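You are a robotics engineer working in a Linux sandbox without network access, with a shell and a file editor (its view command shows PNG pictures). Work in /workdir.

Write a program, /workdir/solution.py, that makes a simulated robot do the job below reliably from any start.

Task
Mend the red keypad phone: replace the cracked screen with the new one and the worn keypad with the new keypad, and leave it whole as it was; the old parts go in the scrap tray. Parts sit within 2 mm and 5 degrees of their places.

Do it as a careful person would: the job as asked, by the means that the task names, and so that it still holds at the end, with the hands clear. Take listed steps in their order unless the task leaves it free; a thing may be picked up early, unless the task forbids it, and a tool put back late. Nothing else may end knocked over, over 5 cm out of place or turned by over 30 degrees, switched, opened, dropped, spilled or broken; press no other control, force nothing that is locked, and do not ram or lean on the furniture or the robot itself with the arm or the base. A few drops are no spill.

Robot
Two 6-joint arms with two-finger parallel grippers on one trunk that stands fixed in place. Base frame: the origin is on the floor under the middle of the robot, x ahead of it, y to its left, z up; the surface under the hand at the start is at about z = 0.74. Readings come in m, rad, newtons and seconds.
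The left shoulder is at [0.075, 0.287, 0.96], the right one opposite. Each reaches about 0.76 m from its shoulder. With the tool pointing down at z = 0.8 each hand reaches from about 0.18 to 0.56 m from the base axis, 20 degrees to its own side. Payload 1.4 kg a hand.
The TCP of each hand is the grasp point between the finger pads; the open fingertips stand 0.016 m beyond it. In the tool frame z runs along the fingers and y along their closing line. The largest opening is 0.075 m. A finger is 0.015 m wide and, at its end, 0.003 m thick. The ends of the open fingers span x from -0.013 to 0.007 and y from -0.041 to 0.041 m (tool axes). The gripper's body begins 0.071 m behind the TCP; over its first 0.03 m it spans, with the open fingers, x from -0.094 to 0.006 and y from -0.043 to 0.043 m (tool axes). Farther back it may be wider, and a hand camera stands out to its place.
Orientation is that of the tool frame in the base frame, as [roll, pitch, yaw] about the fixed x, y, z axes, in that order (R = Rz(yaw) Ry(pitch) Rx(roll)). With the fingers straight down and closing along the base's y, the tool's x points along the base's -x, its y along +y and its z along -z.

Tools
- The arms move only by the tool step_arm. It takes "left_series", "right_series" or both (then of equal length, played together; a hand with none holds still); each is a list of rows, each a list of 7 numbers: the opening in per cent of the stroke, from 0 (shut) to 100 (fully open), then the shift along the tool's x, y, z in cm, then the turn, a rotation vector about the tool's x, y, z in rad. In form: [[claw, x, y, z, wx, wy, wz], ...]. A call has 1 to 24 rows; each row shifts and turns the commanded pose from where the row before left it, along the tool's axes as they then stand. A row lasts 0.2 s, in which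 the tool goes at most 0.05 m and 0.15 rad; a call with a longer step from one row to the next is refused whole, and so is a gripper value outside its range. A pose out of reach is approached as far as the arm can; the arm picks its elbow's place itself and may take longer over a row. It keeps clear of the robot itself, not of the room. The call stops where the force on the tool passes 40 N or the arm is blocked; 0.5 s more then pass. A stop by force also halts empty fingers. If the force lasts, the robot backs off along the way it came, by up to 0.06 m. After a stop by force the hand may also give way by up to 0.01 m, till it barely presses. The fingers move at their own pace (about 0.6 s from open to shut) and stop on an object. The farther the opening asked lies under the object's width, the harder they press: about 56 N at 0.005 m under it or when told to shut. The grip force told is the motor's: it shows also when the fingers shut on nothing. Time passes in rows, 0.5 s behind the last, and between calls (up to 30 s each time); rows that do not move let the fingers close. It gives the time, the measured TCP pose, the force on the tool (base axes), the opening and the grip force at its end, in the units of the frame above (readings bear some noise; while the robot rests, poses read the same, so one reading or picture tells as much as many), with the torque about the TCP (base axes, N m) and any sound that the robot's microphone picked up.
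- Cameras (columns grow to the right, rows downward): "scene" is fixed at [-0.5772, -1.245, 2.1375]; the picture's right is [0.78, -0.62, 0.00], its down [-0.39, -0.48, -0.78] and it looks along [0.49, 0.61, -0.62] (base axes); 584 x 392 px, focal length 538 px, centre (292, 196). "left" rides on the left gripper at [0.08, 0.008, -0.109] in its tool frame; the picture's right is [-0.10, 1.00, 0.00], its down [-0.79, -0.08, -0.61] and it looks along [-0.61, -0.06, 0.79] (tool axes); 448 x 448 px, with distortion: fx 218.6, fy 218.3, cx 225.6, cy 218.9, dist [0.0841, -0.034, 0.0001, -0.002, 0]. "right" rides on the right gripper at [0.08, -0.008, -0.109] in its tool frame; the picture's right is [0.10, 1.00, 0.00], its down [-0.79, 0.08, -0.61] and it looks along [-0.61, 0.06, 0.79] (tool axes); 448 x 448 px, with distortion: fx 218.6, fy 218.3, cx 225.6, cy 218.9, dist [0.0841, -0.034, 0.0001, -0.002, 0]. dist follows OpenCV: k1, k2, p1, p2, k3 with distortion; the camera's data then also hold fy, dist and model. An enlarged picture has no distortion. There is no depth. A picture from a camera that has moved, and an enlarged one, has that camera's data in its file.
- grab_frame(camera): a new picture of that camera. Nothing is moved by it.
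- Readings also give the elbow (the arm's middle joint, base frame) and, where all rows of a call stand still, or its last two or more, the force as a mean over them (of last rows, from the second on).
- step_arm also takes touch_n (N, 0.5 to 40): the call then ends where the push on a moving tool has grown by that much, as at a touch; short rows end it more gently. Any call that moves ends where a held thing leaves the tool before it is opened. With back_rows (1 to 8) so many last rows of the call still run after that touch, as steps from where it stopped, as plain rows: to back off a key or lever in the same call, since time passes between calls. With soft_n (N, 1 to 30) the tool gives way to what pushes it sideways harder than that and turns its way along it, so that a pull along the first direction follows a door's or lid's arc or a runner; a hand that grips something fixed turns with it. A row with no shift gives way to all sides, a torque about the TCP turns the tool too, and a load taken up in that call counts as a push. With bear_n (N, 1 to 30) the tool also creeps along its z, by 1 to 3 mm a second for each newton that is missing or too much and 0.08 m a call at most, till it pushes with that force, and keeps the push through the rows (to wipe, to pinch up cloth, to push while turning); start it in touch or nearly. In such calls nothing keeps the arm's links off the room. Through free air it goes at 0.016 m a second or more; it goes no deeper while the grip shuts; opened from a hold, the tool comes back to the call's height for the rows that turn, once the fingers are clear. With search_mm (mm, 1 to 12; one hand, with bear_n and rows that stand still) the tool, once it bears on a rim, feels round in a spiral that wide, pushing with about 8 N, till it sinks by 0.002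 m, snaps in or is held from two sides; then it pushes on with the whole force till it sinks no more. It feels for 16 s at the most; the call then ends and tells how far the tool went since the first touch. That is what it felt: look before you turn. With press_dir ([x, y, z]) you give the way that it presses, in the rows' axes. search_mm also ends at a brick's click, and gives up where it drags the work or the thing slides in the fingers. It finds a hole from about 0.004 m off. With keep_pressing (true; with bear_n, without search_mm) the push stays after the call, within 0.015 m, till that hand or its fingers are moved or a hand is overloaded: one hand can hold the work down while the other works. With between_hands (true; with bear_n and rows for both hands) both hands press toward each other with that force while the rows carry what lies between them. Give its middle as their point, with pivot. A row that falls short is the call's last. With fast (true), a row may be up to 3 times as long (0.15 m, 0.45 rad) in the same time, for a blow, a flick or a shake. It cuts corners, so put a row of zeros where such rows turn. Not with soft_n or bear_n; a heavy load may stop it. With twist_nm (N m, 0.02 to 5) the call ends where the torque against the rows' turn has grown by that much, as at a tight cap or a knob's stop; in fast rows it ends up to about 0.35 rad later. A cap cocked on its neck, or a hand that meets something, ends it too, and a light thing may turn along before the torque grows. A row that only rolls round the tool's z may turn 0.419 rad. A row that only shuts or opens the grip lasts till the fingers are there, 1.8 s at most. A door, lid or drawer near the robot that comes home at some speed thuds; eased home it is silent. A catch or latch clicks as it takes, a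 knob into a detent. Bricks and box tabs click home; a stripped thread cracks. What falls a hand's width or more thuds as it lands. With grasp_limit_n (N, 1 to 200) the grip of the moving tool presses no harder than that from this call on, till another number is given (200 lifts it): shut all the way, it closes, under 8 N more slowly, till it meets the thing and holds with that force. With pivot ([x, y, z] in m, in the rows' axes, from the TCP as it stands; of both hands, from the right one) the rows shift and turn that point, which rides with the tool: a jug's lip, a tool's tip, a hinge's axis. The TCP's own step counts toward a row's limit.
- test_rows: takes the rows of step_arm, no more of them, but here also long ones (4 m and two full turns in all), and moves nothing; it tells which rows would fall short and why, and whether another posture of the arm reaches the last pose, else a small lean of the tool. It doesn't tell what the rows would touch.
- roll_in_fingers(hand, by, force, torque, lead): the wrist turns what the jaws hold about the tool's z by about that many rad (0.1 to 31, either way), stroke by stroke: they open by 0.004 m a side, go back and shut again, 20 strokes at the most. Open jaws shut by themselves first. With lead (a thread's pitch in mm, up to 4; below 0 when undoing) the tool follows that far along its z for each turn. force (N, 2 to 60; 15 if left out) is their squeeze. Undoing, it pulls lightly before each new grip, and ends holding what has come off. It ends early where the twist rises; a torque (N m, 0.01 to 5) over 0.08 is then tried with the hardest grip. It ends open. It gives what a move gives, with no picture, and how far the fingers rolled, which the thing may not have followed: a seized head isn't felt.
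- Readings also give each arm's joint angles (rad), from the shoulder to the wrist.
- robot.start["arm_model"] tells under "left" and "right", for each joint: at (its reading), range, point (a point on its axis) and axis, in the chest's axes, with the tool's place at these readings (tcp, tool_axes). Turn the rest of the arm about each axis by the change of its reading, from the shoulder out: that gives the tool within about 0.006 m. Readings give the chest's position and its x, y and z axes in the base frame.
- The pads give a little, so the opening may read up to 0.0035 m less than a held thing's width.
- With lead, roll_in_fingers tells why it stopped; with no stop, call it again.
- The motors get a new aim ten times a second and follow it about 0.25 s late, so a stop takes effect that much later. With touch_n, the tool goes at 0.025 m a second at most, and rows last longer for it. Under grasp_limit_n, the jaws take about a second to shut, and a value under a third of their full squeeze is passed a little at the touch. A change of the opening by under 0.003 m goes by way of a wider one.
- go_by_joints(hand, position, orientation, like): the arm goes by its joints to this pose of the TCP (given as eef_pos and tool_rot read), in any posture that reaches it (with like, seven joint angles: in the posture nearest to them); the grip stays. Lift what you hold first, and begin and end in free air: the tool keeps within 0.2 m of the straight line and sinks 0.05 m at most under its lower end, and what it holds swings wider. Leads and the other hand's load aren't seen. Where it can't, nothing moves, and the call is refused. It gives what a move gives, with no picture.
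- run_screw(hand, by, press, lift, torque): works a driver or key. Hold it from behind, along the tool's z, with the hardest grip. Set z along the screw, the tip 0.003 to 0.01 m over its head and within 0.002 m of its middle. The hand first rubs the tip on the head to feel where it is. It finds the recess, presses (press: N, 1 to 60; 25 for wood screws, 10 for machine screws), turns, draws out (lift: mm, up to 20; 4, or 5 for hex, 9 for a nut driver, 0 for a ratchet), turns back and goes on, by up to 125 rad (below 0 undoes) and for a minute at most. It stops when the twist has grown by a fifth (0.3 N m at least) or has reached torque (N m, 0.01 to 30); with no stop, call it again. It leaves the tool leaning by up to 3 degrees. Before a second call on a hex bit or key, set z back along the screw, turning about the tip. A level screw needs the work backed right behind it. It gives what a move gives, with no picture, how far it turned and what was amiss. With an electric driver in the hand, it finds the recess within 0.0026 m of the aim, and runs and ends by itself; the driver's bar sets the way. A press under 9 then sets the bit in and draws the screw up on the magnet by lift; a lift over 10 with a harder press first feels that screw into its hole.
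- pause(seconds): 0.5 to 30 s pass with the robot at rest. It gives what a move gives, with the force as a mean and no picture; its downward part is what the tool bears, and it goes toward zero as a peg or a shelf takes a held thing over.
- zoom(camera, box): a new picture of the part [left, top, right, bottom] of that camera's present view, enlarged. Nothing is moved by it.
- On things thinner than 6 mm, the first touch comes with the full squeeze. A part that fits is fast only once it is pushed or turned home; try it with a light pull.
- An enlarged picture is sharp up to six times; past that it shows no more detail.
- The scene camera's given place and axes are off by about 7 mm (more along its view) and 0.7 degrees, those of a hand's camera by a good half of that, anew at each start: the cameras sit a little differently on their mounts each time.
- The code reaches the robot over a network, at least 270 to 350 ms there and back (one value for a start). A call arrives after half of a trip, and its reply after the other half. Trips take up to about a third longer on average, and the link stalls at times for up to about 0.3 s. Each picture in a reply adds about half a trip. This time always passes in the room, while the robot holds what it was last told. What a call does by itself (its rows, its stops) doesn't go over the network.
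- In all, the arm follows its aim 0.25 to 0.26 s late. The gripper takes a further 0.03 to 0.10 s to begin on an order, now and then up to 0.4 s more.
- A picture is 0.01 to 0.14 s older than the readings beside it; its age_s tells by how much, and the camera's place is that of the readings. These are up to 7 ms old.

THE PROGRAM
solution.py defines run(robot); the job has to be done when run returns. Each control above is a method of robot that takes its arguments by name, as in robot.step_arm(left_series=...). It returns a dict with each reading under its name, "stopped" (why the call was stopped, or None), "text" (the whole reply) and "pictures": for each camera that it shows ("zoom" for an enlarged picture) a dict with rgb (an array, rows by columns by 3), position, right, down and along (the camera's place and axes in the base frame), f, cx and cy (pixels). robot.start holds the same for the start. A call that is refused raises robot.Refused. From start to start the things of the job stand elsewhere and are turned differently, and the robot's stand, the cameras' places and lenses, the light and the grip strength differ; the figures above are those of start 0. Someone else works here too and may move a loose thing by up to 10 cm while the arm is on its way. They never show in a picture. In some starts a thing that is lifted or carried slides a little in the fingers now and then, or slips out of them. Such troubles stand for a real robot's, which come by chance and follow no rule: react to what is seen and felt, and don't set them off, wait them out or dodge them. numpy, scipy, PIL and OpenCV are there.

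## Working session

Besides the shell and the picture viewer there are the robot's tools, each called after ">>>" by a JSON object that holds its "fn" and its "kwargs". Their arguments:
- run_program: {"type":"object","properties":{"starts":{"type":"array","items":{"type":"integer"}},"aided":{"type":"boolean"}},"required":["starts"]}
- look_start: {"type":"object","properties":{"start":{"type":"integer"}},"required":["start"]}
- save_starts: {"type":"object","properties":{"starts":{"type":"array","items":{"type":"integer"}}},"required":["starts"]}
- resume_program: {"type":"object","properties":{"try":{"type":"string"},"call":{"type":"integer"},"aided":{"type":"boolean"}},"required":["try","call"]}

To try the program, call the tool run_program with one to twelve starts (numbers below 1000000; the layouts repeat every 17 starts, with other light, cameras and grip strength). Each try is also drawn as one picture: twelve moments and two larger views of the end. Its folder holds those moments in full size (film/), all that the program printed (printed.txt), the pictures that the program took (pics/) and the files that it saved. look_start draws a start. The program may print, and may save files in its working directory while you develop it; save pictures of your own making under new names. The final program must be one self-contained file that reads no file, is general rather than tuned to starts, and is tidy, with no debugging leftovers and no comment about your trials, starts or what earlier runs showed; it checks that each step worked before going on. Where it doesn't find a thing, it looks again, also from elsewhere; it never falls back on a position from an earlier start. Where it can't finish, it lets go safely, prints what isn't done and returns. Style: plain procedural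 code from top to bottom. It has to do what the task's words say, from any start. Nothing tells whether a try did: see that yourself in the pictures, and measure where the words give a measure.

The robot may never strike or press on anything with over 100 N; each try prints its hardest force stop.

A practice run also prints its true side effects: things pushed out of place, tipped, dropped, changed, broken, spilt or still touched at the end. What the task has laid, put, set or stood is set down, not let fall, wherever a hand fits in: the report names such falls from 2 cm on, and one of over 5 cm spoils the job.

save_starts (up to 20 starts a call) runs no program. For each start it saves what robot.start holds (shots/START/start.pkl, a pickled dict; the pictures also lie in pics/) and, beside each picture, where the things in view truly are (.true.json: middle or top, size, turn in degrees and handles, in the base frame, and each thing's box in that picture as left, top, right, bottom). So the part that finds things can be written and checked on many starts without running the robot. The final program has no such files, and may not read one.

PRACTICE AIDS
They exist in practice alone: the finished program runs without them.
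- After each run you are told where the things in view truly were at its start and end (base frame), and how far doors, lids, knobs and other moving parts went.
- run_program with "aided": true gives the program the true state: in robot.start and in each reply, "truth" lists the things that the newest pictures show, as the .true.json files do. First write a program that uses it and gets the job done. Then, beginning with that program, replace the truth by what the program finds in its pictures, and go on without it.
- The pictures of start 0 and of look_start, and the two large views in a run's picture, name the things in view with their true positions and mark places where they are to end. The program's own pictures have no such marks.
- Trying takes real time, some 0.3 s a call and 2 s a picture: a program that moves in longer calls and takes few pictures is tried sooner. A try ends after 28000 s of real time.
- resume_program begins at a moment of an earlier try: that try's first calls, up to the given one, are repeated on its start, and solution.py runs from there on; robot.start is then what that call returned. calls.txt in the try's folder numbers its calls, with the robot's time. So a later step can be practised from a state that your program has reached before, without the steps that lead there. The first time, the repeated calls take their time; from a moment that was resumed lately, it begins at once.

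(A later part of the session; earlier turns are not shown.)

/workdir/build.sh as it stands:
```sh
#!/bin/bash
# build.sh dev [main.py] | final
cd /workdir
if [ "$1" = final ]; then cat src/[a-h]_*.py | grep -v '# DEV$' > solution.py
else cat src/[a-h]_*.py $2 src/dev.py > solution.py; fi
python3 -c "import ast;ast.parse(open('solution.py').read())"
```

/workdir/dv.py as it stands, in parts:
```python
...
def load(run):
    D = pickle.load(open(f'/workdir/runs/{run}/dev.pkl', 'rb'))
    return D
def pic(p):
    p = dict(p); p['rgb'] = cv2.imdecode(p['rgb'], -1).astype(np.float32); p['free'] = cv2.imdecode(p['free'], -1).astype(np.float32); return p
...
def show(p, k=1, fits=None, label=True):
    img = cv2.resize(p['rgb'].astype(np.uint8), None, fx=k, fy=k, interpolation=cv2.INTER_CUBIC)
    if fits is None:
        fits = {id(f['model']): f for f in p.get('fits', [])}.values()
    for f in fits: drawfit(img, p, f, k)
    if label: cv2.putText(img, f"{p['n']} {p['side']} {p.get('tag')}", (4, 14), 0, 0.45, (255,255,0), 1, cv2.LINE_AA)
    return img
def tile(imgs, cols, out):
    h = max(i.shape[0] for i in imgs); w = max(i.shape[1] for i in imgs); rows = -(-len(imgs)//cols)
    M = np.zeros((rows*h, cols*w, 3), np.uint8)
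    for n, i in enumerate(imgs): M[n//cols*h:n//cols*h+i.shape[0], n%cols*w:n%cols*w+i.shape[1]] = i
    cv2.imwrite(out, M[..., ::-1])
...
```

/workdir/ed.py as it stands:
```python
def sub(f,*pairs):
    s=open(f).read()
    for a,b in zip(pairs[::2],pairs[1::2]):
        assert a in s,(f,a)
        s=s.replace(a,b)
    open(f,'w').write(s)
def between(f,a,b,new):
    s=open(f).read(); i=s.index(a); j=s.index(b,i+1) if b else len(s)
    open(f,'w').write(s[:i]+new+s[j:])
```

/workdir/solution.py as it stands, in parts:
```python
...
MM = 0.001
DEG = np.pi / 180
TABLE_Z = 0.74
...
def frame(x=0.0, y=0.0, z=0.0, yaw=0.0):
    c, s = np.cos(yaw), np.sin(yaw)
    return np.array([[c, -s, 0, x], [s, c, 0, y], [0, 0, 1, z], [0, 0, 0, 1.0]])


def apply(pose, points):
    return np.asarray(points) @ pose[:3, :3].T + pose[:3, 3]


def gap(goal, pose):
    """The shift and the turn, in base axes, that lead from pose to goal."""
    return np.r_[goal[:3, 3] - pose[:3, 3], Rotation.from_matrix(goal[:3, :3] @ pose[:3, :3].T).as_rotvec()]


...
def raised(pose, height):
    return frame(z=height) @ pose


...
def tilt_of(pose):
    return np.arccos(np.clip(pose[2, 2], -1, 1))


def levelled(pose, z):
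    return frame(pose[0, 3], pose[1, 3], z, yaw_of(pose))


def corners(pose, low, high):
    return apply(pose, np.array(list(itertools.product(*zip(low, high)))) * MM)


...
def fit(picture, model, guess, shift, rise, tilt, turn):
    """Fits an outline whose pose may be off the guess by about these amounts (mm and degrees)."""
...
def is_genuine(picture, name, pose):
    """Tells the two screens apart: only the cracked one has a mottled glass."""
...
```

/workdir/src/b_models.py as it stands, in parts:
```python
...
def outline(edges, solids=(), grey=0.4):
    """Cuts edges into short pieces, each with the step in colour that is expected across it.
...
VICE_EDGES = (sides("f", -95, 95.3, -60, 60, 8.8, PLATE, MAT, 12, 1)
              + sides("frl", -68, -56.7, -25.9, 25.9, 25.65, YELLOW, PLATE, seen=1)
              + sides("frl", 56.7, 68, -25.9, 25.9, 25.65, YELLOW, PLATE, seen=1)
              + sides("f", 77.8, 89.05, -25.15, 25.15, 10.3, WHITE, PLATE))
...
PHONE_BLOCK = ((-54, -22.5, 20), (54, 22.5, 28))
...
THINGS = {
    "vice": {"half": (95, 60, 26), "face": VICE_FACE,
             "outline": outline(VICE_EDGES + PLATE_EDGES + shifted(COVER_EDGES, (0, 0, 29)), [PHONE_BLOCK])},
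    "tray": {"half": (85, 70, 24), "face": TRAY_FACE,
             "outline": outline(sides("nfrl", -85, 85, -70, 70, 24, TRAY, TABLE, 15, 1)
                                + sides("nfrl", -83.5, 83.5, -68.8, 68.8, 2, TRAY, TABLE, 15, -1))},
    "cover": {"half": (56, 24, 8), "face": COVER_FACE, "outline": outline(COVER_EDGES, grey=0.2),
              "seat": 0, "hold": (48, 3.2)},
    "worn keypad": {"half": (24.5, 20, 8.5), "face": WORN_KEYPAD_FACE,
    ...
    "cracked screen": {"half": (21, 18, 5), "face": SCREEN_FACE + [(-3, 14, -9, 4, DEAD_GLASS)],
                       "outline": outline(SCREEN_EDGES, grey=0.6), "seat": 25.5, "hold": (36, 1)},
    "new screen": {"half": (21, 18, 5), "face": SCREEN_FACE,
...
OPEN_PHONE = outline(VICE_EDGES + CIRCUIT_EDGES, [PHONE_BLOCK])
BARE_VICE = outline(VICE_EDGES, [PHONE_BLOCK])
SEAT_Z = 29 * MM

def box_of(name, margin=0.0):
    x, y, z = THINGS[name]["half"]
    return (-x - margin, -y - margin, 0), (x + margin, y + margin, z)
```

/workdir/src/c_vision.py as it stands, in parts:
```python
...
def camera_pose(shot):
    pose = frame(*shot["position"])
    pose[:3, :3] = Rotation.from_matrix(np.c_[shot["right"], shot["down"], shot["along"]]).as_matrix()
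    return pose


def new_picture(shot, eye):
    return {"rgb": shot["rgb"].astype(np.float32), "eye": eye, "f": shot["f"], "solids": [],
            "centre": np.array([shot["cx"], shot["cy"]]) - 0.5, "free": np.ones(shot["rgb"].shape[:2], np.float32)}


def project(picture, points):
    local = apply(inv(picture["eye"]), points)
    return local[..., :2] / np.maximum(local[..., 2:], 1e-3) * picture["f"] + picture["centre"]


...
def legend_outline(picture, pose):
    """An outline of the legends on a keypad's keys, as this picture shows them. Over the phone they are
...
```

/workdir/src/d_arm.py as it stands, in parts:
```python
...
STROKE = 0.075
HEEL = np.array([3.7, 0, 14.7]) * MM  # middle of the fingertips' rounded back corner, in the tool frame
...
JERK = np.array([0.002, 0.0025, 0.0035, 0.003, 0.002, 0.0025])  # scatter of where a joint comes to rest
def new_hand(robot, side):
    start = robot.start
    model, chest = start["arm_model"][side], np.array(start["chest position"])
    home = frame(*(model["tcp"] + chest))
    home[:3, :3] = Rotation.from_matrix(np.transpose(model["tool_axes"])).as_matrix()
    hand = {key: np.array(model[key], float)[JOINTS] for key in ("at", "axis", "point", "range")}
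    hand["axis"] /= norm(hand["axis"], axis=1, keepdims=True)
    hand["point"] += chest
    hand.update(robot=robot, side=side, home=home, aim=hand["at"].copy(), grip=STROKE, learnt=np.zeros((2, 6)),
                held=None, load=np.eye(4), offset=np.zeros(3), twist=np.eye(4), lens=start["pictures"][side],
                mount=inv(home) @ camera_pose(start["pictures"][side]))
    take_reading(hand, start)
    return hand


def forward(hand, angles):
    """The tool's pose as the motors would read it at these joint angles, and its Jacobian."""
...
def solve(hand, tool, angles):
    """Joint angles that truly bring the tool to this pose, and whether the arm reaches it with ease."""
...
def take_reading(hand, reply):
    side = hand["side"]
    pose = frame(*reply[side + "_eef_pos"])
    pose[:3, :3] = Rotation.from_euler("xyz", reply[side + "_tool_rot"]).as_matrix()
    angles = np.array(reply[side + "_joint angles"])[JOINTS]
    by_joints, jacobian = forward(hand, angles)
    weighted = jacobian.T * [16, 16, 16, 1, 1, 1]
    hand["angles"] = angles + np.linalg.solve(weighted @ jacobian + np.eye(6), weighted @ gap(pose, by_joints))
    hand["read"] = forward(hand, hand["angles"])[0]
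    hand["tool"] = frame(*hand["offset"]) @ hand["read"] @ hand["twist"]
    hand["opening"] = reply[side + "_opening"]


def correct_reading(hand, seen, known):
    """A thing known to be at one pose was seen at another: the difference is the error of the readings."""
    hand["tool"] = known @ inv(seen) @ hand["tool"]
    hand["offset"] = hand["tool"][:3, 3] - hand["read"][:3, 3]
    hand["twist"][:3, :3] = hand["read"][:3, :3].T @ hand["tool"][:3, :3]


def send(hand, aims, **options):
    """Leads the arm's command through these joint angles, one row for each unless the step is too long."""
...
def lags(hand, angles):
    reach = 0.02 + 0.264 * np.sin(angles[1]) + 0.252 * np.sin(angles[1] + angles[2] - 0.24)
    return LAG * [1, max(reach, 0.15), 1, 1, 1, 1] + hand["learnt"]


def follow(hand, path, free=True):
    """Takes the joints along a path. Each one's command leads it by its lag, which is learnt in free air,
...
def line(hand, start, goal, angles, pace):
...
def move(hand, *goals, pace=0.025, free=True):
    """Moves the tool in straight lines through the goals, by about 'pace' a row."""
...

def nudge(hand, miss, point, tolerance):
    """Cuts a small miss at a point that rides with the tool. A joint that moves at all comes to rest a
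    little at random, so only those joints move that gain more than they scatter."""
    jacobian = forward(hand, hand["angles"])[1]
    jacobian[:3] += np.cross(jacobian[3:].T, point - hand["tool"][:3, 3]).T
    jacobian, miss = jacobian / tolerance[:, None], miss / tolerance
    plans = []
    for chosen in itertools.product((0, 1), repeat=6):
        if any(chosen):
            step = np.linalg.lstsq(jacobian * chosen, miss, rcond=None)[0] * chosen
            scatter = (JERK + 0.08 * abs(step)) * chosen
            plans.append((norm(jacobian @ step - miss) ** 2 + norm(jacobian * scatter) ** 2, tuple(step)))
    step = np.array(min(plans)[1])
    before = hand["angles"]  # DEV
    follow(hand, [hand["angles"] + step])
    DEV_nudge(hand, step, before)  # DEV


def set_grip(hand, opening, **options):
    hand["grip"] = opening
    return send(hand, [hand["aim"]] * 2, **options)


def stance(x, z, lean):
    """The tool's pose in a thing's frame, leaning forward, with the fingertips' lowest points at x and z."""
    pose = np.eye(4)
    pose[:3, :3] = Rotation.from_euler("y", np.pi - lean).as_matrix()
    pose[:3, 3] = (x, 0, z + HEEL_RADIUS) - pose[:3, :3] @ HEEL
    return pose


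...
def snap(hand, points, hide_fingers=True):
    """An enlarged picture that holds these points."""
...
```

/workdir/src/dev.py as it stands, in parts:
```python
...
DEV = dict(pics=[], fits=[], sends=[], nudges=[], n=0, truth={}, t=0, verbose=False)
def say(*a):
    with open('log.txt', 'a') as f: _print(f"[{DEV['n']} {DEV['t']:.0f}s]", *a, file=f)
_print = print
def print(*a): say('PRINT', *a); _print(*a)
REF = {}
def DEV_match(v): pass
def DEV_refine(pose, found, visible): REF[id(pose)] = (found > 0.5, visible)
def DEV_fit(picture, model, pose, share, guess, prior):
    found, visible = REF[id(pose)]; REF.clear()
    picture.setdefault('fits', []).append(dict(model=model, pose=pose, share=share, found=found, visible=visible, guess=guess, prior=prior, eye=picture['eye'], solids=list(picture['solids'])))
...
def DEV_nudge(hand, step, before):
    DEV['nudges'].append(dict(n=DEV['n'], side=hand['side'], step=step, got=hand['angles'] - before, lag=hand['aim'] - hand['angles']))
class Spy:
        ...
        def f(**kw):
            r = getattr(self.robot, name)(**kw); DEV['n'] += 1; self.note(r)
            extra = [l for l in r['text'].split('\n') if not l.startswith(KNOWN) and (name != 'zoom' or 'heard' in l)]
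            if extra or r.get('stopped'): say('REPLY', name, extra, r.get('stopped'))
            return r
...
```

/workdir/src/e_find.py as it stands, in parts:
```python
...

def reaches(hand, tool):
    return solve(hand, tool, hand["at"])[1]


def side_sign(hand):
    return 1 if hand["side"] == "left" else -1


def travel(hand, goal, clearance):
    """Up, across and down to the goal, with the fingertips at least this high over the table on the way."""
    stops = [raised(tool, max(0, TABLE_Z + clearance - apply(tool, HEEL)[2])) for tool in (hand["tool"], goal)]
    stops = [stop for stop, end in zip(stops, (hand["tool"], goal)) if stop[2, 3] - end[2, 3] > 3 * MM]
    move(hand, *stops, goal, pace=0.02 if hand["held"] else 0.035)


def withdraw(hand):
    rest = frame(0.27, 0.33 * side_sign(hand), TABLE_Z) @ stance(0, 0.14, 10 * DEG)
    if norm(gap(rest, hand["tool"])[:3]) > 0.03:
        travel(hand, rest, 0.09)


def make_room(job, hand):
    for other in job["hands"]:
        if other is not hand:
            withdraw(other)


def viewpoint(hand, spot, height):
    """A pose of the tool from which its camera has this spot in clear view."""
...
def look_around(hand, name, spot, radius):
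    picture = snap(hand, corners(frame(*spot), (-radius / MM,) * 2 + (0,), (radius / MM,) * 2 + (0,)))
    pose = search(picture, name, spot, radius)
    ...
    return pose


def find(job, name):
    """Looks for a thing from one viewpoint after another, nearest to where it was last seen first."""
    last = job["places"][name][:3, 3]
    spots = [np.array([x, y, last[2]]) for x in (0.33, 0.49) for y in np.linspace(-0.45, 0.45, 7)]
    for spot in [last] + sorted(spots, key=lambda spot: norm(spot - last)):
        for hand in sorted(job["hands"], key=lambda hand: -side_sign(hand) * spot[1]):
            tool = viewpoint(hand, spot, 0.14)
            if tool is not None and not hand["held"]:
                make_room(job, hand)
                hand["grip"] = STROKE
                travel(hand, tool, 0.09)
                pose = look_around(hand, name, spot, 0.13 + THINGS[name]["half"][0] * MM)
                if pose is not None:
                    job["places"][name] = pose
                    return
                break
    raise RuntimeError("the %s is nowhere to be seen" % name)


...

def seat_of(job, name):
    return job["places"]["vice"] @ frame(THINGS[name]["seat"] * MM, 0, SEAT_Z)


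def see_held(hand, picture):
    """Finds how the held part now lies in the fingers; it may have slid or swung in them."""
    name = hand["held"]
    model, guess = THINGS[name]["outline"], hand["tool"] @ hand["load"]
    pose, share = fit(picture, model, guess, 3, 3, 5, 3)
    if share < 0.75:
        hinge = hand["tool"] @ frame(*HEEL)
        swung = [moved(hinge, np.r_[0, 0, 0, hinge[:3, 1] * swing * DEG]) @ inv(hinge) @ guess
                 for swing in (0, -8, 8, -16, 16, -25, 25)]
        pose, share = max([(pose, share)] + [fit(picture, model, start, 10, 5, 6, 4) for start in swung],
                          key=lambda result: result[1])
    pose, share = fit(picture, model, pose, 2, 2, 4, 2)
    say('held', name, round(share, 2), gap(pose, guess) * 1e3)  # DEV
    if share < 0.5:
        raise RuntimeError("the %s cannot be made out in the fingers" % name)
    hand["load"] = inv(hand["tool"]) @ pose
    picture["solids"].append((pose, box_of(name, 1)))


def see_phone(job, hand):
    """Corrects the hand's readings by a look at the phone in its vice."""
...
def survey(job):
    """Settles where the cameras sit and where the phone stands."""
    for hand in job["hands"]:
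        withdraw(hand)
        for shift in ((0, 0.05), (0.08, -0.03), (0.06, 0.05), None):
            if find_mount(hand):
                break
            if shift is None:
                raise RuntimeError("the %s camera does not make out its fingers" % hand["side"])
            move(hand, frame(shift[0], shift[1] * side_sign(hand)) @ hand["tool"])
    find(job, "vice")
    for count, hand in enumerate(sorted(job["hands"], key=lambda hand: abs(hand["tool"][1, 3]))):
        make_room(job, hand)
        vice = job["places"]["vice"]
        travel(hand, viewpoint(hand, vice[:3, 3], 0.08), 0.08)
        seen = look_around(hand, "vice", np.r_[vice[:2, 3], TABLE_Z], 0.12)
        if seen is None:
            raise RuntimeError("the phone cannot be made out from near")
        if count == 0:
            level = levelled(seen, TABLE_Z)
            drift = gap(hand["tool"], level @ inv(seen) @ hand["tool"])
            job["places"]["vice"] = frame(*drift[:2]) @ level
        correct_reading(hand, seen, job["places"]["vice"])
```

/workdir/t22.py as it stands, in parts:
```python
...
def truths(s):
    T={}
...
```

```bash
cd /workdir && cp -r src /workdir/tmp/src_011 && cat > e1.py <<'E'
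from ed import *
sub('src/b_models.py', 'BARE_VICE = outline(VICE_EDGES, [PHONE_BLOCK])\n', '', '"hold": (48, 3.2)', '"hold": (48, 3.5)', '"hold": (36, 1)', '"hold": (36, 1.2)')
sub('src/d_arm.py',
'JERK = ', 'STIFFNESS = np.array([80, 80, 80, 10, 10, 10])  # N m for each rad that a joint trails its command\nJERK = ',
'held=None, load=np.eye(4), offset=np.zeros(3), twist=np.eye(4), lens=start["pictures"][side],\n                mount',
'held=None, load=np.eye(4), offset=np.zeros(3), twist=np.eye(4), heard="",\n                lens=start["pictures"][side], mount',
'''    hand["opening"] = reply[side + "_opening"]
''', '''    hand["opening"] = reply[side + "_opening"]
    hand["heard"] += "".join(row for row in reply.get("text", "").splitlines() if row.startswith("heard"))
''')
between('src/d_arm.py', 'def nudge', 'def set_grip', '''def rates_at(hand, point):
    """How a point that rides with the tool shifts and turns with each joint."""
    jacobian = forward(hand, hand["angles"])[1]
    jacobian[:3] += np.cross(jacobian[3:].T, point - hand["tool"][:3, 3]).T
    return jacobian


def nudge(hand, miss, point, tolerance):
    """Cuts a small miss at a point that rides with the tool. A joint that moves at all comes to rest a
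    little at random, so it takes those joints that do it with the least scatter."""
    rates, miss = rates_at(hand, point) / tolerance[:, None], miss / tolerance
    plans = []
    for chosen in itertools.product((0, 1), repeat=6):
        step = np.linalg.lstsq(rates * chosen, miss, rcond=None)[0] * chosen
        rest, scatter = rates @ step - miss, rates * (JERK + 0.08 * abs(step)) * chosen
        plans.append((abs(rest).max() > 0.8, norm(rest) ** 2 + norm(scatter) ** 2, tuple(step)))
    step = np.array(min(plans)[2])
    before = hand["angles"]  # DEV
    follow(hand, [hand["angles"] + step])
    DEV_nudge(hand, step, before)  # DEV


def bearing(hand, force):
    """The command under which the hand, where it now stands, bears down with this force."""
    jacobian = forward(hand, hand["angles"])[1]
    return hand["angles"] + lags(hand, hand["angles"]).mean(0) - force * jacobian[2] / STIFFNESS


def press(hand, force):
    send(hand, [bearing(hand, share * force) for share in (0.3, 0.6, 1, 1, 1, 0.5)] + [bearing(hand, 2)] * 2)


def wiggle(hand):
    """Rubs the held part round in a small spiral under a light push."""
    middle = bearing(hand, 4)
    send(hand, [middle + 0.05 * min(1, row / 10, (23 - row) / 8)
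                * np.array([0, 0, 0, np.cos(0.8 * row), np.sin(0.8 * row), 0.5 * np.sin(1.4 * row)])
                for row in range(24)])


''')
between('src/e_find.py', 'def find(', 'def seat_of', '''def holders(job):
    return [hand for hand in job["hands"] if hand["held"]]


def locate(job, name):
    """A thing's pose. If that is not known, looks from one viewpoint after another round its likeliest place."""
    if name not in job["lost"]:
        return job["places"][name]
    for x, y in ((0, 0), (0, 0.1), (0, -0.1), (-0.09, 0), (0.08, 0), (-0.05, 0.22), (-0.05, -0.22)):
        spot = job["places"][name][:3, 3] + (x, y, 0)
        near = np.minimum(spot, (job["places"]["vice"][0, 3] + 0.06, 1, 1))  # keeps off what stands behind the vice
        for hand in holders(job) or sorted(job["hands"], key=lambda hand: -side_sign(hand) * spot[1]):
            height = CARRY_HEIGHT if hand["held"] else 0.14
            tool = viewpoint(hand, near, height)
            if tool is not None:
                make_room(job, hand)
                hand["grip"] = 0 if hand["held"] else STROKE
                travel(hand, tool, min(height, 0.09))
                pose = look_around(hand, name, spot, 0.13 + THINGS[name]["half"][0] * MM)
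                if pose is not None:
                    job["places"][name] = pose
                    job["lost"].remove(name)
                    return pose
                break
    raise RuntimeError("the %s is nowhere to be seen" % name)


def sight(job, hand, name):
    """A close look at a thing that should be about where it was last seen."""
    guess, thing = job["places"][name], THINGS[name]
    picture = snap(hand, corners(guess, *box_of(name, 14)))
    pose, share = fit(picture, thing["outline"], guess, 8, 6, 3, 5)
    pose, share = fit(picture, thing["outline"], pose, 3, 4, 3, 2)
    say('sight', name, round(share, 2), gap(pose, guess) * 1e3)  # DEV
    if share < 0.65 or not is_genuine(picture, name, pose):
        pose = look_around(hand, name, guess[:3, 3], 0.11 + thing["half"][0] * MM)
    elif name == "new keypad":
        job["legends"] = legend_outline(picture, pose)
    if pose is None:
        job["lost"].add(name)
        raise RuntimeError("the %s is not where it was" % name)
    job["places"][name] = pose
    return pose


''')
sub('src/e_find.py', 'def reaches(', 'CARRY_HEIGHT = 0.048  # of the fingertips: just over the phone\n\n\ndef reaches(',
'def see_held(hand, picture)', 'def see_held(job, hand, picture)', 'see_held(hand, picture)', 'see_held(job, hand, picture)',
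'''    model, guess = THINGS[name]["outline"], hand["tool"] @ hand["load"]
''', '''    model = job["legends"] if name == "new keypad" else THINGS[name]["outline"]
    guess = hand["tool"] @ hand["load"]
''', '    find(job, "vice")', '    locate(job, "vice")')
E
python3 e1.py
cat > src/f_handle.py <<'E'
# ---------------------------------------------------------------- taking up and setting down

def serves(hand, tool, spare):
    return all(reaches(hand, shift @ tool) for shift in (frame(spare, 0, 0.03), frame(-spare, 0, 0)))


def choose_grasp(job, name, goals):
    """The hand and the most upright grasp that serve where the part lies and at the first goal possible."""
    place = job["places"][name]
    hands = sorted(job["hands"], key=lambda hand: -side_sign(hand) * (place[1, 3] + goals[0][1, 3]))
    grasps = [frame(yaw=yaw) @ stance(-3 * MM, THINGS[name]["hold"][1] * MM, lean * DEG)
              for lean in (10, 15, 5, 20, 0, 25, 30, 35, 40) for yaw in (0, np.pi)]
    options = [(hand, grasp) for grasp in grasps for hand in hands if serves(hand, place @ grasp, 0.012)]
    for goal in goals:
        for hand, grasp in options:
            if serves(hand, goal @ grasp, 0.012):
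                say('choose', name, hand['side'], round(180 - tilt_of(grasp) / DEG), [g is goal for g in goals].index(True))  # DEV
                return hand, grasp
    raise RuntimeError("no hand can take the %s from where it lies" % name)


def check_hold(job, hand):
    name = hand["held"]
    job["places"][name] = hand["tool"] @ hand["load"]
    if abs(hand["opening"] / MM - THINGS[name]["hold"][0]) > 5:
        hand["held"] = None
        job["places"][name] = levelled(job["places"][name], TABLE_Z + 0.012)
        job["lost"].add(name)
        raise RuntimeError("the %s is not in the fingers" % name)


def approach(job, hand, name, grasp):
    """Brings the open fingers round a part, with a new look at it after every move."""
    heel = frame(*HEEL)
    tolerance = np.array([1.8 * MM, 1.5 * MM, 0.8 * MM, 1.2 * DEG, 3 * DEG, 2 * DEG])
    make_room(job, hand)
    hand["grip"] = (2 * THINGS[name]["half"][1] + 14) * MM
    travel(hand, raised(job["places"][name] @ grasp, 0.03), 0.06)
    if name in job["fitted"]:
        see_phone(job, hand)
    for height in [0.014, 0.0005] + [None] * 12:
        before = job["places"][name]
        goal = sight(job, hand, name) @ grasp
        miss = gap(goal @ heel, hand["tool"] @ heel)
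        say('   miss', miss * 1e3)  # DEV
        if norm(gap(job["places"][name], before) / np.repeat([0.02 if height else 0.006, 0.25], 3)) > 1:
            raise RuntimeError("the %s has moved" % name)
        if height:
            move(hand, raised(goal, height), pace=0.012)
        elif (abs(miss) < tolerance).all():
            return
        else:
            nudge(hand, miss, apply(hand["tool"], HEEL), tolerance)
            tolerance *= 1.05
    raise RuntimeError("the fingers do not get round the %s" % name)


def pick_up(job, hand, name, grasp):
    approach(job, hand, name, grasp)
    hand.update(held=name, load=inv(hand["tool"]) @ job["places"][name])
    set_grip(hand, 0, grasp_limit_n=30)
    check_hold(job, hand)
    job["fitted"].discard(name)
    move(hand, raised(hand["tool"], 0.016), pace=0.008)
    check_hold(job, hand)
    see_held(job, hand, snap(hand, corners(job["places"][name], *box_of(name, 12))))
    say('picked', name, hand['opening'])  # DEV


def carry(job, hand, pose):
    travel(hand, pose @ inv(hand["load"]), CARRY_HEIGHT)
    check_hold(job, hand)


def let_go(job, hand, rise):
    send(hand, [bearing(hand, 0)] * 2)
    check_hold(job, hand)
    name, hand["held"] = hand["held"], None
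    set_grip(hand, (2 * THINGS[name]["half"][1] + 9) * MM)
    move(hand, raised(hand["tool"], rise), pace=0.012, free=False)


def set_down(job, hand, place):
    name = hand["held"]
    carry(job, hand, raised(place, 0.03))
    see_held(job, hand, snap(hand, corners(job["places"][name], *box_of(name, 12))))
    move(hand, raised(place, -2 * MM) @ inv(hand["load"]), pace=0.008, free=False)
    check_hold(job, hand)
    say('set down', name, gap(job["places"][name], place) * 1e3)  # DEV
    if job["places"][name][2, 3] > place[2, 3] + 0.01:
        job["lost"].add("tray")
        raise RuntimeError("something is in the way under the %s" % name)
    let_go(job, hand, 0.03)
    sight(job, hand, name)


def overlap(job, name, pose, other):
    shapes = [cv2.convexHull(np.float32(corners(place, *box_of(thing, 4))[:, :2] / MM))
              for place, thing in ((pose, name), (job["places"][other], other))]
    return cv2.intersectConvexConvex(*shapes)[0] > 0


def resting_places(job, name):
    """Free places near the vice where a part can lie for a while, those in line with the phone first."""
    spots = [(-10, 103), (-132, 0), (-110, 103)] + [(-10, y) for y in range(140, 381, 60)]
    places = [job["places"]["vice"] @ frame(x * MM, y * MM, 0, yaw * DEG)
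              for yaw in (0, 45, -45, 90, -90) for x, y in spots]
    return [place for place in places
            if not any(overlap(job, name, place, other) for other in job["places"] if other != name)]


def first_served(hand, goals):
    return next((goal for goal in goals if serves(hand, goal @ inv(hand["load"]), 0)), None)


def lay_aside(job, hand):
    place = first_served(hand, resting_places(job, hand["held"]))
    if place is None:
        raise RuntimeError("there is no free place for the %s" % hand["held"])
    set_down(job, hand, place)


def take(job, name, goals):
    """Gets a part into a hand that can bring it to one of the goals, if need be by way of the mat."""
    for _ in range(4):
        if not holders(job):
            locate(job, name)
            hand, grasp = choose_grasp(job, name, goals + resting_places(job, name))
            pick_up(job, hand, name, grasp)
        hand = holders(job)[0]
        check_hold(job, hand)
        goal = first_served(hand, goals)
        if goal is not None and hand["held"] == name:
            return hand, goal
        lay_aside(job, hand)
    raise RuntimeError("no hand can bring the %s to its place" % name)


E
cat > src/g_steps.py <<'E'
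# ---------------------------------------------------------------- the steps of the repair

def park(job, name):
    locate(job, "tray")
    hand, place = take(job, name, resting_places(job, name))
    set_down(job, hand, place)


def slots(job, name):
    tray = locate(job, "tray")
    tray = tray @ frame(yaw=np.pi * (tray[0, 0] < 0))
    return [tray @ frame(0.018 if name == "worn keypad" else -0.042, 0, 4 * MM, yaw * DEG)
            for yaw in (0, 180, 25, -25, 155, -155)]


def in_tray(job, name):
    place = locate(job, name)
    return (abs(apply(inv(locate(job, "tray")), place[:3, 3])) < (0.07, 0.055, 0.02)).all()


def scrap(job, name):
    if not holders(job) and in_tray(job, name):
        return
    hand, slot = take(job, name, slots(job, name))
    carry(job, hand, raised(slot, 0.036))
    sight(job, hand, "tray")
    hand, slot = take(job, name, slots(job, name))
    set_down(job, hand, slot)
    if not in_tray(job, name):
        raise RuntimeError("the %s does not lie in the tray" % name)


def steer(job, hand, seat):
    """Lines the held part up over its seat, such that lowering the shoulder alone takes it in."""
    tolerance = np.array([0.4 * MM, 0.4 * MM, 1.2 * MM, DEG, 1.3 * DEG, 0.6 * DEG])
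    for _ in range(14):
        see_phone(job, hand)
        part = hand["tool"] @ hand["load"]
        sinking = rates_at(hand, part[:3, 3])[:, 1]
        miss = gap(raised(seat, 1.7 * MM), part)
        miss -= sinking * miss[2] / sinking[2]
        miss[2] = seat[2, 3] + HOVER - part[2, 3]
        say('   miss', miss * 1e3)  # DEV
        if (abs(miss) < tolerance).all():
            return (seat[2, 3] - 1.5 * MM - part[2, 3]) / sinking[2]
        miss[:2] += sinking[:2] * miss[2] / sinking[2]
        nudge(hand, miss, part[:3, 3], tolerance, sinking[:2] / sinking[2])
        check_hold(job, hand)
        tolerance *= 1.07
    raise RuntimeError("the %s does not line up with its seat" % hand["held"])


def is_seated(hand, part, seat):
    """Distance is what a picture tells least surely, so the part is judged where the line of sight
    through it meets the seat's level."""
    off = gap(part, seat)
    ray = part[:3, 3] - (hand["tool"] @ hand["mount"])[:3, 3]
    off[:2] -= ray[:2] * off[2] / ray[2]
    say('>>> seated?', off * 1e3, hand['heard'])  # DEV
    return (abs(off) < [1.4 * MM, 1.2 * MM, 1.7 * MM, 1.6 * DEG, 1.6 * DEG, 2.5 * DEG]).all()


def has_clicked(hand):
    return hand["heard"].rfind("click") > hand["heard"].rfind("pop")


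def insert(job, hand, seat):
    """One try at setting the held part into its seat; tells whether it went in."""
    hand["heard"] = ""
    carry(job, hand, raised(seat, 0.016))
    see_phone(job, hand)
    move(hand, raised(seat, HOVER + MM) @ inv(hand["load"]), pace=0.008)
    check_hold(job, hand)
    drop = steer(job, hand, seat)
    DEV['verbose'] = True  # DEV
    follow(hand, [hand["angles"] + (0, share * drop, 0, 0, 0, 0) for share in (0.25, 0.5, 0.75, 1)], free=False)
    see_phone(job, hand); is_seated(hand, hand["tool"] @ hand["load"], seat)  # DEV
    for force in (6, 8) if hand["held"] != "cover" else (8, 15, 22):
        press(hand, force)
        check_hold(job, hand)
        see_phone(job, hand)
        if is_seated(hand, hand["tool"] @ hand["load"], seat) and (hand["held"] != "cover" or has_clicked(hand)):
            return True
        wiggle(hand)
    return False


def fit_in(job, name):
    seat = seat_of(job, name)
    hand, _ = take(job, name, [seat])
    if not insert(job, hand, seat):
        raise RuntimeError("the %s does not go into its seat" % name)
    let_go(job, hand, 0.016)
    DEV['verbose'] = False  # DEV
    job["fitted"].add(name)
    see_phone(job, hand)
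    job["places"][name] = seat
    if not is_seated(hand, sight(job, hand, name), seat):
        raise RuntimeError("the %s does not sit right" % name)


E
cat > src/h_run.py <<'E'
def back_off(job):
    """After a mishap: the hands come up, and fingers that hold no part open first."""
    for hand in job["hands"]:
        if not hand["held"] and hand["grip"] == 0:
            set_grip(hand, min(hand["opening"] + 0.01, STROKE))
        rise = TABLE_Z + CARRY_HEIGHT - apply(hand["tool"], HEEL)[2]
        if rise > -0.02:
            follow(hand, line(hand, hand["tool"], raised(hand["tool"], max(rise, 3 * MM)), hand["angles"], 0.012)[0])


def persist(job, step, *arguments):
    """Does a step, taking it up again after a mishap. Tells whether it got done."""
    for _ in range(8):
        try:
            step(job, *arguments)
            return True
        except (RuntimeError, job["hands"][0]["robot"].Refused) as mishap:
            print("Trying again:", mishap)
            DEV['verbose'] = False  # DEV
            back_off(job)
    return False


def clear_away(job):
    for hand in holders(job):
        check_hold(job, hand)
        lay_aside(job, hand)
    for hand in job["hands"]:
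        withdraw(hand)


def run(robot):
    job = {"hands": [new_hand(robot, "left"), new_hand(robot, "right")],
           "places": {"vice": frame(0.42, -0.001, TABLE_Z)},
           "lost": {"vice", "tray", "new screen", "new keypad"},
           "fitted": {"cover", "worn keypad", "cracked screen"},
           "legends": THINGS["new keypad"]["outline"]}
    steps = [("find the phone", survey),
             ("take the cover off", park, "cover"),
             ("scrap the worn keypad", scrap, "worn keypad"),
             ("scrap the cracked screen", scrap, "cracked screen"),
             ("fit the new screen", fit_in, "new screen"),
             ("fit the new keypad", fit_in, "new keypad"),
             ("click the cover on", fit_in, "cover")]
    while steps and persist(job, *steps[0][1:]):
        print("Done:", steps.pop(0)[0])
    persist(job, clear_away)
    print("Not done: " + ", ".join(step[0] for step in steps) if steps else "The phone is mended.")
E
cat > e1.py <<'E'
from ed import *
sub('src/g_steps.py','def park(','HOVER = 4.2 * MM  # a part is lined up this high over its seat\n\n\ndef park(')
sub('src/d_arm.py','def nudge(hand, miss, point, tolerance):','def nudge(hand, miss, point, tolerance, slant=(0, 0)):',
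'''the least scatter."""
    rates, miss = rates_at(hand, point) / tolerance[:, None], miss / tolerance
''','''the least scatter.
    With a slant, the sideways miss is counted from a line that leans so, not from the vertical."""
    weights = np.diag(1 / tolerance)
    weights[:2, 2] = -np.array(slant) / tolerance[:2]
    rates, miss = weights @ rates_at(hand, point), weights @ miss
''')
sub('src/e_find.py','''        correct_reading(hand, seen, job["places"]["vice"])
''','''        correct_reading(hand, seen, job["places"]["vice"])
    for name in job["fitted"]:
        job["places"][name] = seat_of(job, name)
    for name, side in (("tray", 0.28), ("new screen", -0.22), ("new keypad", -0.22)):
        job["places"][name] = frame(0, side) @ job["places"]["vice"]  # only where the search for it begins
''')
sub('src/dev.py',"def print(*a): say('PRINT', *a); _print(*a)","""def print(*a):
    say('PRINT', *a)
    if a[0] != 'Done:': _print(*a)
_persist = persist
def persist(job, step, *a):
    DEV['tag'] = ' '.join((step.__name__,) + a); return _persist(job, step, *a)""")
E
python3 e1.py && ./build.sh dev && wc solution.py
```

```text
 1166  7212 55434 solution.py
```

>>> {"fn": "run_program", "kwargs": {"starts": [13,11], "aided": true}}

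```text
start 13: the program ran to its end; ended at 231 s after 113 calls; force stops 0; side effects: mend old keypad is still touched; picture: runs/012_start13/film.png
truly, at the start (base frame, m): new screen middle [0.407, -0.269, 0.755], turned -80.0 degrees; new keypad middle [0.32, -0.284, 0.757], turned -80.0 degrees; keypad phone body middle [0.355, -0.04, 0.766], turned -90.0 degrees; red front cover middle [0.355, -0.04, 0.773], turned -90.0 degrees; cracked screen middle [0.38, -0.04, 0.772], turned -90.0 degrees; worn keypad middle [0.329, -0.04, 0.773], turned -90.0 degrees; mend scrap top [0.341, 0.273, 0.744], turned -107.0 degrees; phone vice middle [0.355, -0.04, 0.753], turned -90.0 degrees; scrap tray middle [0.341, 0.273, 0.752], turned -107.0 degrees; spares board middle [0.359, -0.277, 0.746], turned -80.0 degrees; leaflet middle [0.618, -0.063, 0.873], turned -95.0 degrees; green cloth middle [0.615, 0.288, 0.757], its own corners [[0.62, 0.396, 0.741], [0.656, 0.274, 0.748], [0.607, 0.235, 0.783], [0.536, 0.371, 0.741]], 35% lying open
truly, at the end (base frame, m): new screen middle [0.407, -0.269, 0.755], turned -80.0 degrees; new keypad middle [0.32, -0.284, 0.757], turned -80.0 degrees; keypad phone body middle [0.355, -0.04, 0.766], turned -90.0 degrees; red front cover middle [0.34, 0.058, 0.744], turned -90.0 degrees; cracked screen middle [0.38, -0.04, 0.772], turned -90.0 degrees; worn keypad middle [0.224, -0.038, 0.786], turned -90.0 degrees; mend scrap top [0.341, 0.273, 0.744], turned -107.0 degrees; phone vice middle [0.355, -0.04, 0.753], turned -90.0 degrees; spares board middle [0.359, -0.277, 0.746], turned -80.0 degrees; scrap tray middle [0.341, 0.273, 0.752], turned -107.0 degrees; orange cloth middle [0.619,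 -0.371, 0.757], its own corners [[0.601, -0.398, 0.741], [0.632, -0.461, 0.741], [0.639, -0.432, 0.767], [0.612, -0.385, 0.8]], 16% lying open; leaflet middle [0.618, -0.063, 0.873], turned -95.0 degrees
Trying again: the tray is not where it was
Trying again: the tray is not where it was
Trying again: the tray is not where it was
Trying again: the tray is not where it was
Trying again: the tray is not where it was
Trying again: the tray is not where it was
Trying again: the tray is not where it was
Trying again: the tray is not where it was
Trying again: the worn keypad cannot be made out in the fingers
Trying again: the worn keypad cannot be made out in the fingers
Trying again: the worn keypad cannot be made out in the fingers
Trying again: the worn keypad cannot be made out in the fingers
Trying again: the worn keypad cannot be made out in the fingers
Trying again: the worn keypad cannot be made out in the fingers
Trying again: the worn keypad cannot be made out in the fingers
Trying again: the worn keypad cannot be made out in the fingers
Not done: scrap the worn keypad, scrap the cracked screen, fit the new screen, fit the new keypad, click the cover on

start 11: the program ran to its end; ended at 216 s after 110 calls; force stops 0; side effects: none; picture: runs/012_start11/film.png
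truly, at the start (base frame, m): new screen middle [0.492, -0.089, 0.755], turned -59.0 degrees; new keypad middle [0.417, -0.133, 0.757], turned -59.0 degrees; keypad phone body middle [0.455, 0.11, 0.766], turned -90.0 degrees; red front cover middle [0.455, 0.11, 0.773], turned -90.0 degrees; cracked screen middle [0.481, 0.11, 0.772], turned -90.0 degrees; worn keypad middle [0.43, 0.11, 0.773], turned -90.0 degrees; mend scrap top [0.441, 0.424, 0.744], turned -90.0 degrees; phone vice middle [0.455, 0.11, 0.753], turned -90.0 degrees; scrap tray middle [0.441, 0.424, 0.752], turned -90.0 degrees; spares board middle [0.451, -0.113, 0.746], turned -59.0 degrees
truly, at the end (base frame, m): new screen middle [0.492, -0.089, 0.755], turned -59.0 degrees; new keypad middle [0.417, -0.133, 0.757], turned -59.0 degrees; keypad phone body middle [0.455, 0.11, 0.766], turned -90.0 degrees; red front cover middle [0.446, 0.214, 0.744], turned -90.0 degrees; cracked screen middle [0.481, 0.11, 0.772], turned -90.0 degrees; worn keypad middle [0.323, 0.112, 0.744], turned -90.0 degrees; mend scrap top [0.441, 0.424, 0.744], turned -90.0 degrees; scrap tray middle [0.441, 0.424, 0.752], turned -90.0 degrees; spares board middle [0.451, -0.113, 0.746], turned -59.0 degrees; phone vice middle [0.455, 0.11, 0.753], turned -90.0 degrees
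Trying again: the tray is not where it was
Trying again: the tray is not where it was
Trying again: the tray is not where it was
Trying again: the tray is not where it was
Trying again: the tray is not where it was
Trying again: the tray is not where it was
Trying again: the tray is not where it was
Trying again: the tray is not where it was
Not done: scrap the worn keypad, scrap the cracked screen, fit the new screen, fit the new keypad, click the cover on
```

```bash
cd /workdir && grep -n "tray\|held" runs/012_start13/log.txt | cut -c1-130 | sed -n '1,10p;33,42p'; python3 - <<'E'
import sys; sys.argv=['x']
from dv import *
D=load('012_start13')
ps=[p for p in D['pics'] if p.get('fits') and max(f['share'] for f in p['fits'])<0.65]
print([p['n'] for p in ps])
tile([show(pic(p),1.1,[p['fits'][min(1,len(p['fits'])-1)]]) for p in ps[:2]+ps[-1:]],3,'o.png')
E
```

```text
5:[13 32s] look_around tray left [353.7 250.1 740. ] 0.21500000000000002 [ -10.4   50.7    1.9   25.    30.3 -274.1]
15:[23 49s] held cover 0.98 [-0.1  0.6  0.1  4.   2.9  2.3]
17:[25 54s] held cover 1.0 [-0.1 -0.   0.1 -2.9  1.4 -2.4]
31:[42 81s] held worn keypad 0.92 [ 0.1 -0.6  0.1 -5.9 -2.5 -2.9]
33:[44 88s] sight tray 0.54 [  3.2   0.7  -6.7  33.8 -58.7   7.8]
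34:[45 88s] look_around tray left [343.3 300.8 741.9] 0.195 None
35:[45 88s] PRINT Trying again: the tray is not where it was
36:[48 95s] look_around tray left [343.3 300.8 741.9] 0.21500000000000002 [   2.6    1.9   -5.    71.9  -13.7 -256.4]
37:[50 100s] sight tray 0.53 [  0.2  -3.   -1.6   7.8 -13.   -6.5]
38:[51 100s] look_around tray left [345.9 302.7 736.9] 0.195 None
61:[86 174s] sight tray 0.53 [  0.4  -1.8  -1.7  10.3 -13.4  -6.8]
62:[87 174s] look_around tray left [346.  301.6 736.9] 0.195 None
63:[87 174s] PRINT Trying again: the tray is not where it was
64:[91 186s] held worn keypad 0.0 [0. 0. 0. 0. 0. 0.]
66:[94 192s] held worn keypad 0.01 [   8.1    0.     4.3   -1.3 -440.5   -1.2]
68:[97 198s] held worn keypad 0.0 [0. 0. 0. 0. 0. 0.]
70:[100 204s] held worn keypad 0.0 [0. 0. 0. 0. 0. 0.]
72:[103 209s] held worn keypad 0.0 [0. 0. 0. 0. 0. 0.]
74:[106 215s] held worn keypad 0.01 [   8.8    0.     4.6    2.9 -441.1   -1.4]
76:[109 222s] held worn keypad 0.01 [   9.2    0.     4.7   -0.4 -441.4   -0.5]
[44, 45, 48, 50, 51, 56, 57, 62, 63, 68, 69, 74, 75, 80, 81, 86, 87, 91, 94, 97, 100, 103, 106, 109, 112]
```

View /workdir/o.png

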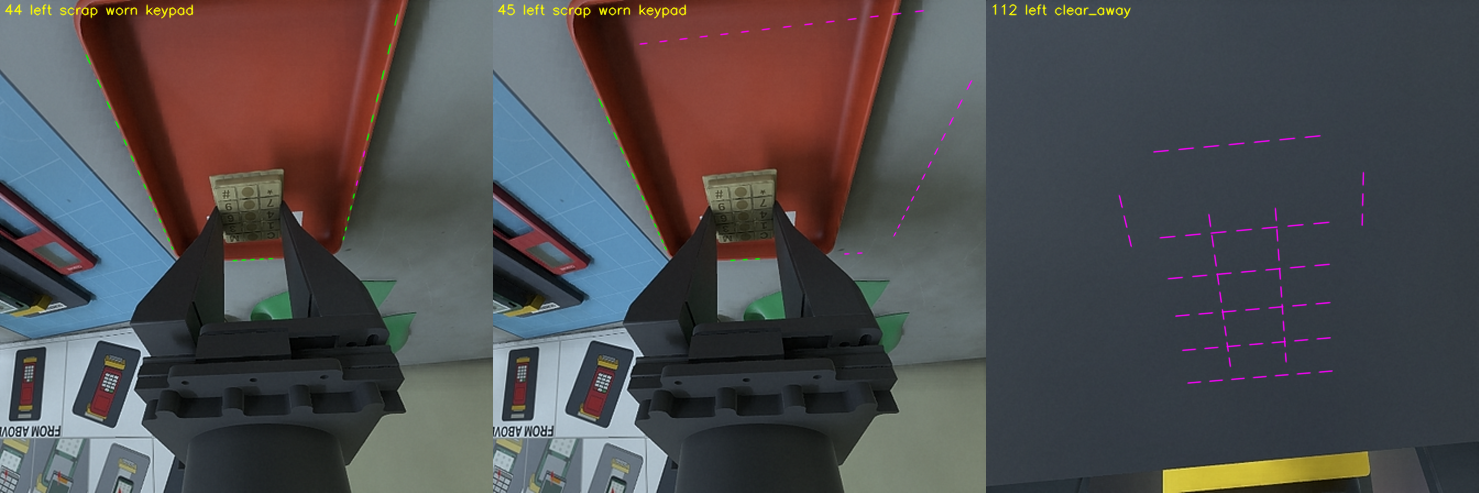

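```bash
cd /workdir && python3 - <<'E'
import sys; sys.argv=['x']
from dv import *
np.set_printoptions(precision=3)
imgs=[]
for s in (0,13):
    st=pickle.load(open(f'shots/{s}/start.pkl','rb')); sc=st['pictures']['scene']; P=new_picture(sc,camera_pose(sc))
    if s==0:
        D=load('012_start13'); p=[p for p in D['pics'] if p['n']==112][0]
        ray=lambda p,u,v: p['eye'][:3,:3]@np.r_[(np.array([u,v])-p['centre'])/p['f'],1]
        n=np.cross(ray(p,0,484/1.1),ray(p,447,440/1.1)); o=p['eye'][:3,3]; print(o)
        r=ray(P,318,315); c=P['eye'][:3,3]; X=c+r*((o-c)@n)/(r@n); print(X)
    img=cv2.resize(sc['rgb'],None,fx=2,fy=2,interpolation=cv2.INTER_CUBIC)
    for z in (X[2],X[2]-.04):
      for y in np.linspace(X[1],-X[1],9):
        u=project(P,np.array([X[0],y,z])); cv2.circle(img,tuple(np.int32(u*2+.5)),2,(0,255,0),-1)
    imgs.append(img[100:,200:1000])
tile(imgs,2,'o.png')
E
```

```text
[ 0.124 -0.029  0.886]
[ 0.104 -0.512  0.913]
```

View /workdir/o.png

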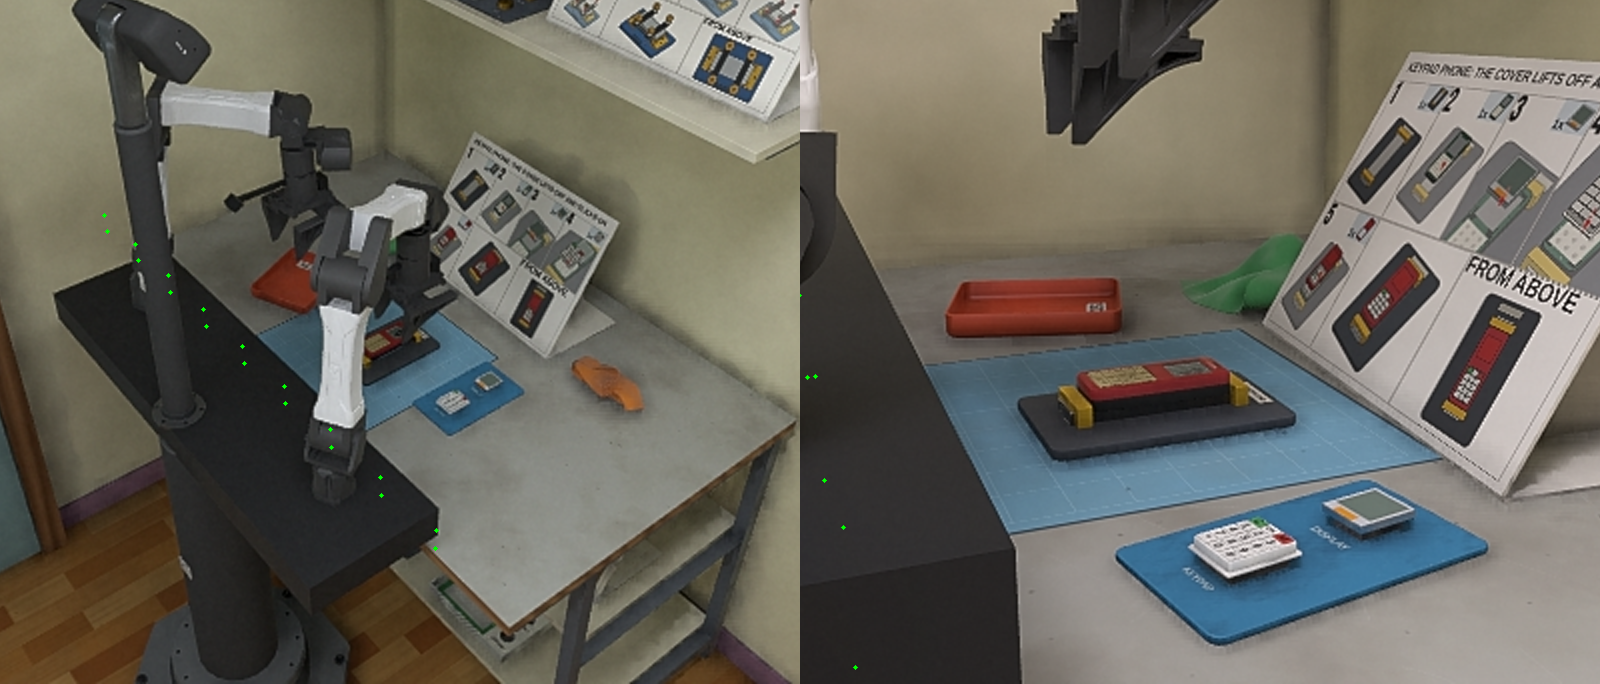

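```bash
cd /workdir && python3 - <<'E'
import sys; sys.argv=['x']
from dv import *
np.set_printoptions(precision=3)
ray=lambda p,u,v: p['eye'][:3,:3]@np.r_[(np.array([u,v])-p['centre'])/p['f'],1]
A=np.zeros((3,3)); b=np.zeros(3)
for s,u in ((0,(319,304.5)),(13,(207,318))):
    st=pickle.load(open(f'shots/{s}/start.pkl','rb')); sc=st['pictures']['scene']; P=new_picture(sc,camera_pose(sc))
    r=ray(P,*u); r/=norm(r); M=np.eye(3)-np.outer(r,r); A+=M; b+=M@P['eye'][:3,3]
print(np.linalg.solve(A,b))
for u in [(1262,324),(1505,497),(1012,531),(1434,460)]:
    r=ray(P,(u[0]-600)/2,(u[1]+100)/2); c=P['eye'][:3,3]; print(c+r*(0.74-c[2])/r[2])
from t22 import truths
for s in range(17):
    T=truths(s); v=np.array(T['keypad phone body']['centre'])
    print(s,v[:2],[(k,(np.array(t['centre'])-v)[:2].round(3).tolist(),t['yaw'] if k=='leaflet' else '',t.get('size') if s==0 else '') for k,t in T.items() if k not in ('new screen','new keypad','keypad phone body','red front cover','cracked screen','worn keypad','spares board','phone vice','scrap tray','mend scrap') and 'centre' in t])
E
```

```text
[ 0.156 -0.459  0.874]
[0.551 0.174 0.74 ]
[ 0.519 -0.255  0.74 ]
[ 0.214 -0.186  0.74 ]
[ 0.512 -0.187  0.74 ]
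0 [0.405 0.01 ] []
1 [ 0.455 -0.04 ] []
2 [0.455 0.01 ] []
3 [0.355 0.06 ] [('leaflet', [0.313, -0.038], -93.0, ''), ('green cloth', [0.26, 0.328], '', ''), ('orange cloth', [0.264, -0.331], '', '')]
4 [0.355 0.01 ] [('green cloth', [0.26, 0.328], '', ''), ('orange cloth', [0.264, -0.331], '', ''), ('leaflet', [0.354, -0.02], -93.0, '')]
5 [ 0.355 -0.04 ] [('leaflet', [0.271, -0.012], -100.0, ''), ('orange cloth', [0.264, -0.331], '', '')]
6 [0.355 0.01 ] [('leaflet', [0.315, -0.024], -94.0, ''), ('green cloth', [0.26, 0.328], '', ''), ('orange cloth', [0.264, -0.331], '', '')]
7 [ 0.455 -0.04 ] [('orange cloth', [0.264, -0.331], '', '')]
8 [0.505 0.06 ] []
9 [0.405 0.11 ] []
10 [ 0.355 -0.09 ] [('leaflet', [0.271, -0.029], -87.0, ''), ('orange cloth', [0.264, -0.331], '', ''), ('green cloth', [0.26, 0.328], '', '')]
11 [0.455 0.11 ] []
12 [0.455 0.11 ] [('leaflet', [0.236, -0.009], -85.0, '')]
13 [ 0.355 -0.04 ] [('leaflet', [0.263, -0.023], -95.0, ''), ('green cloth', [0.26, 0.328], '', '')]
14 [ 0.355 -0.04 ] [('leaflet', [0.247, -0.02], -92.0, ''), ('orange cloth', [0.264, -0.331], '', '')]
15 [ 0.355 -0.04 ] [('leaflet', [0.308, -0.024], -89.0, ''), ('green cloth', [0.26, 0.328], '', '')]
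16 [0.455 0.01 ] [('orange cloth', [0.264, -0.331], '', '')]
```

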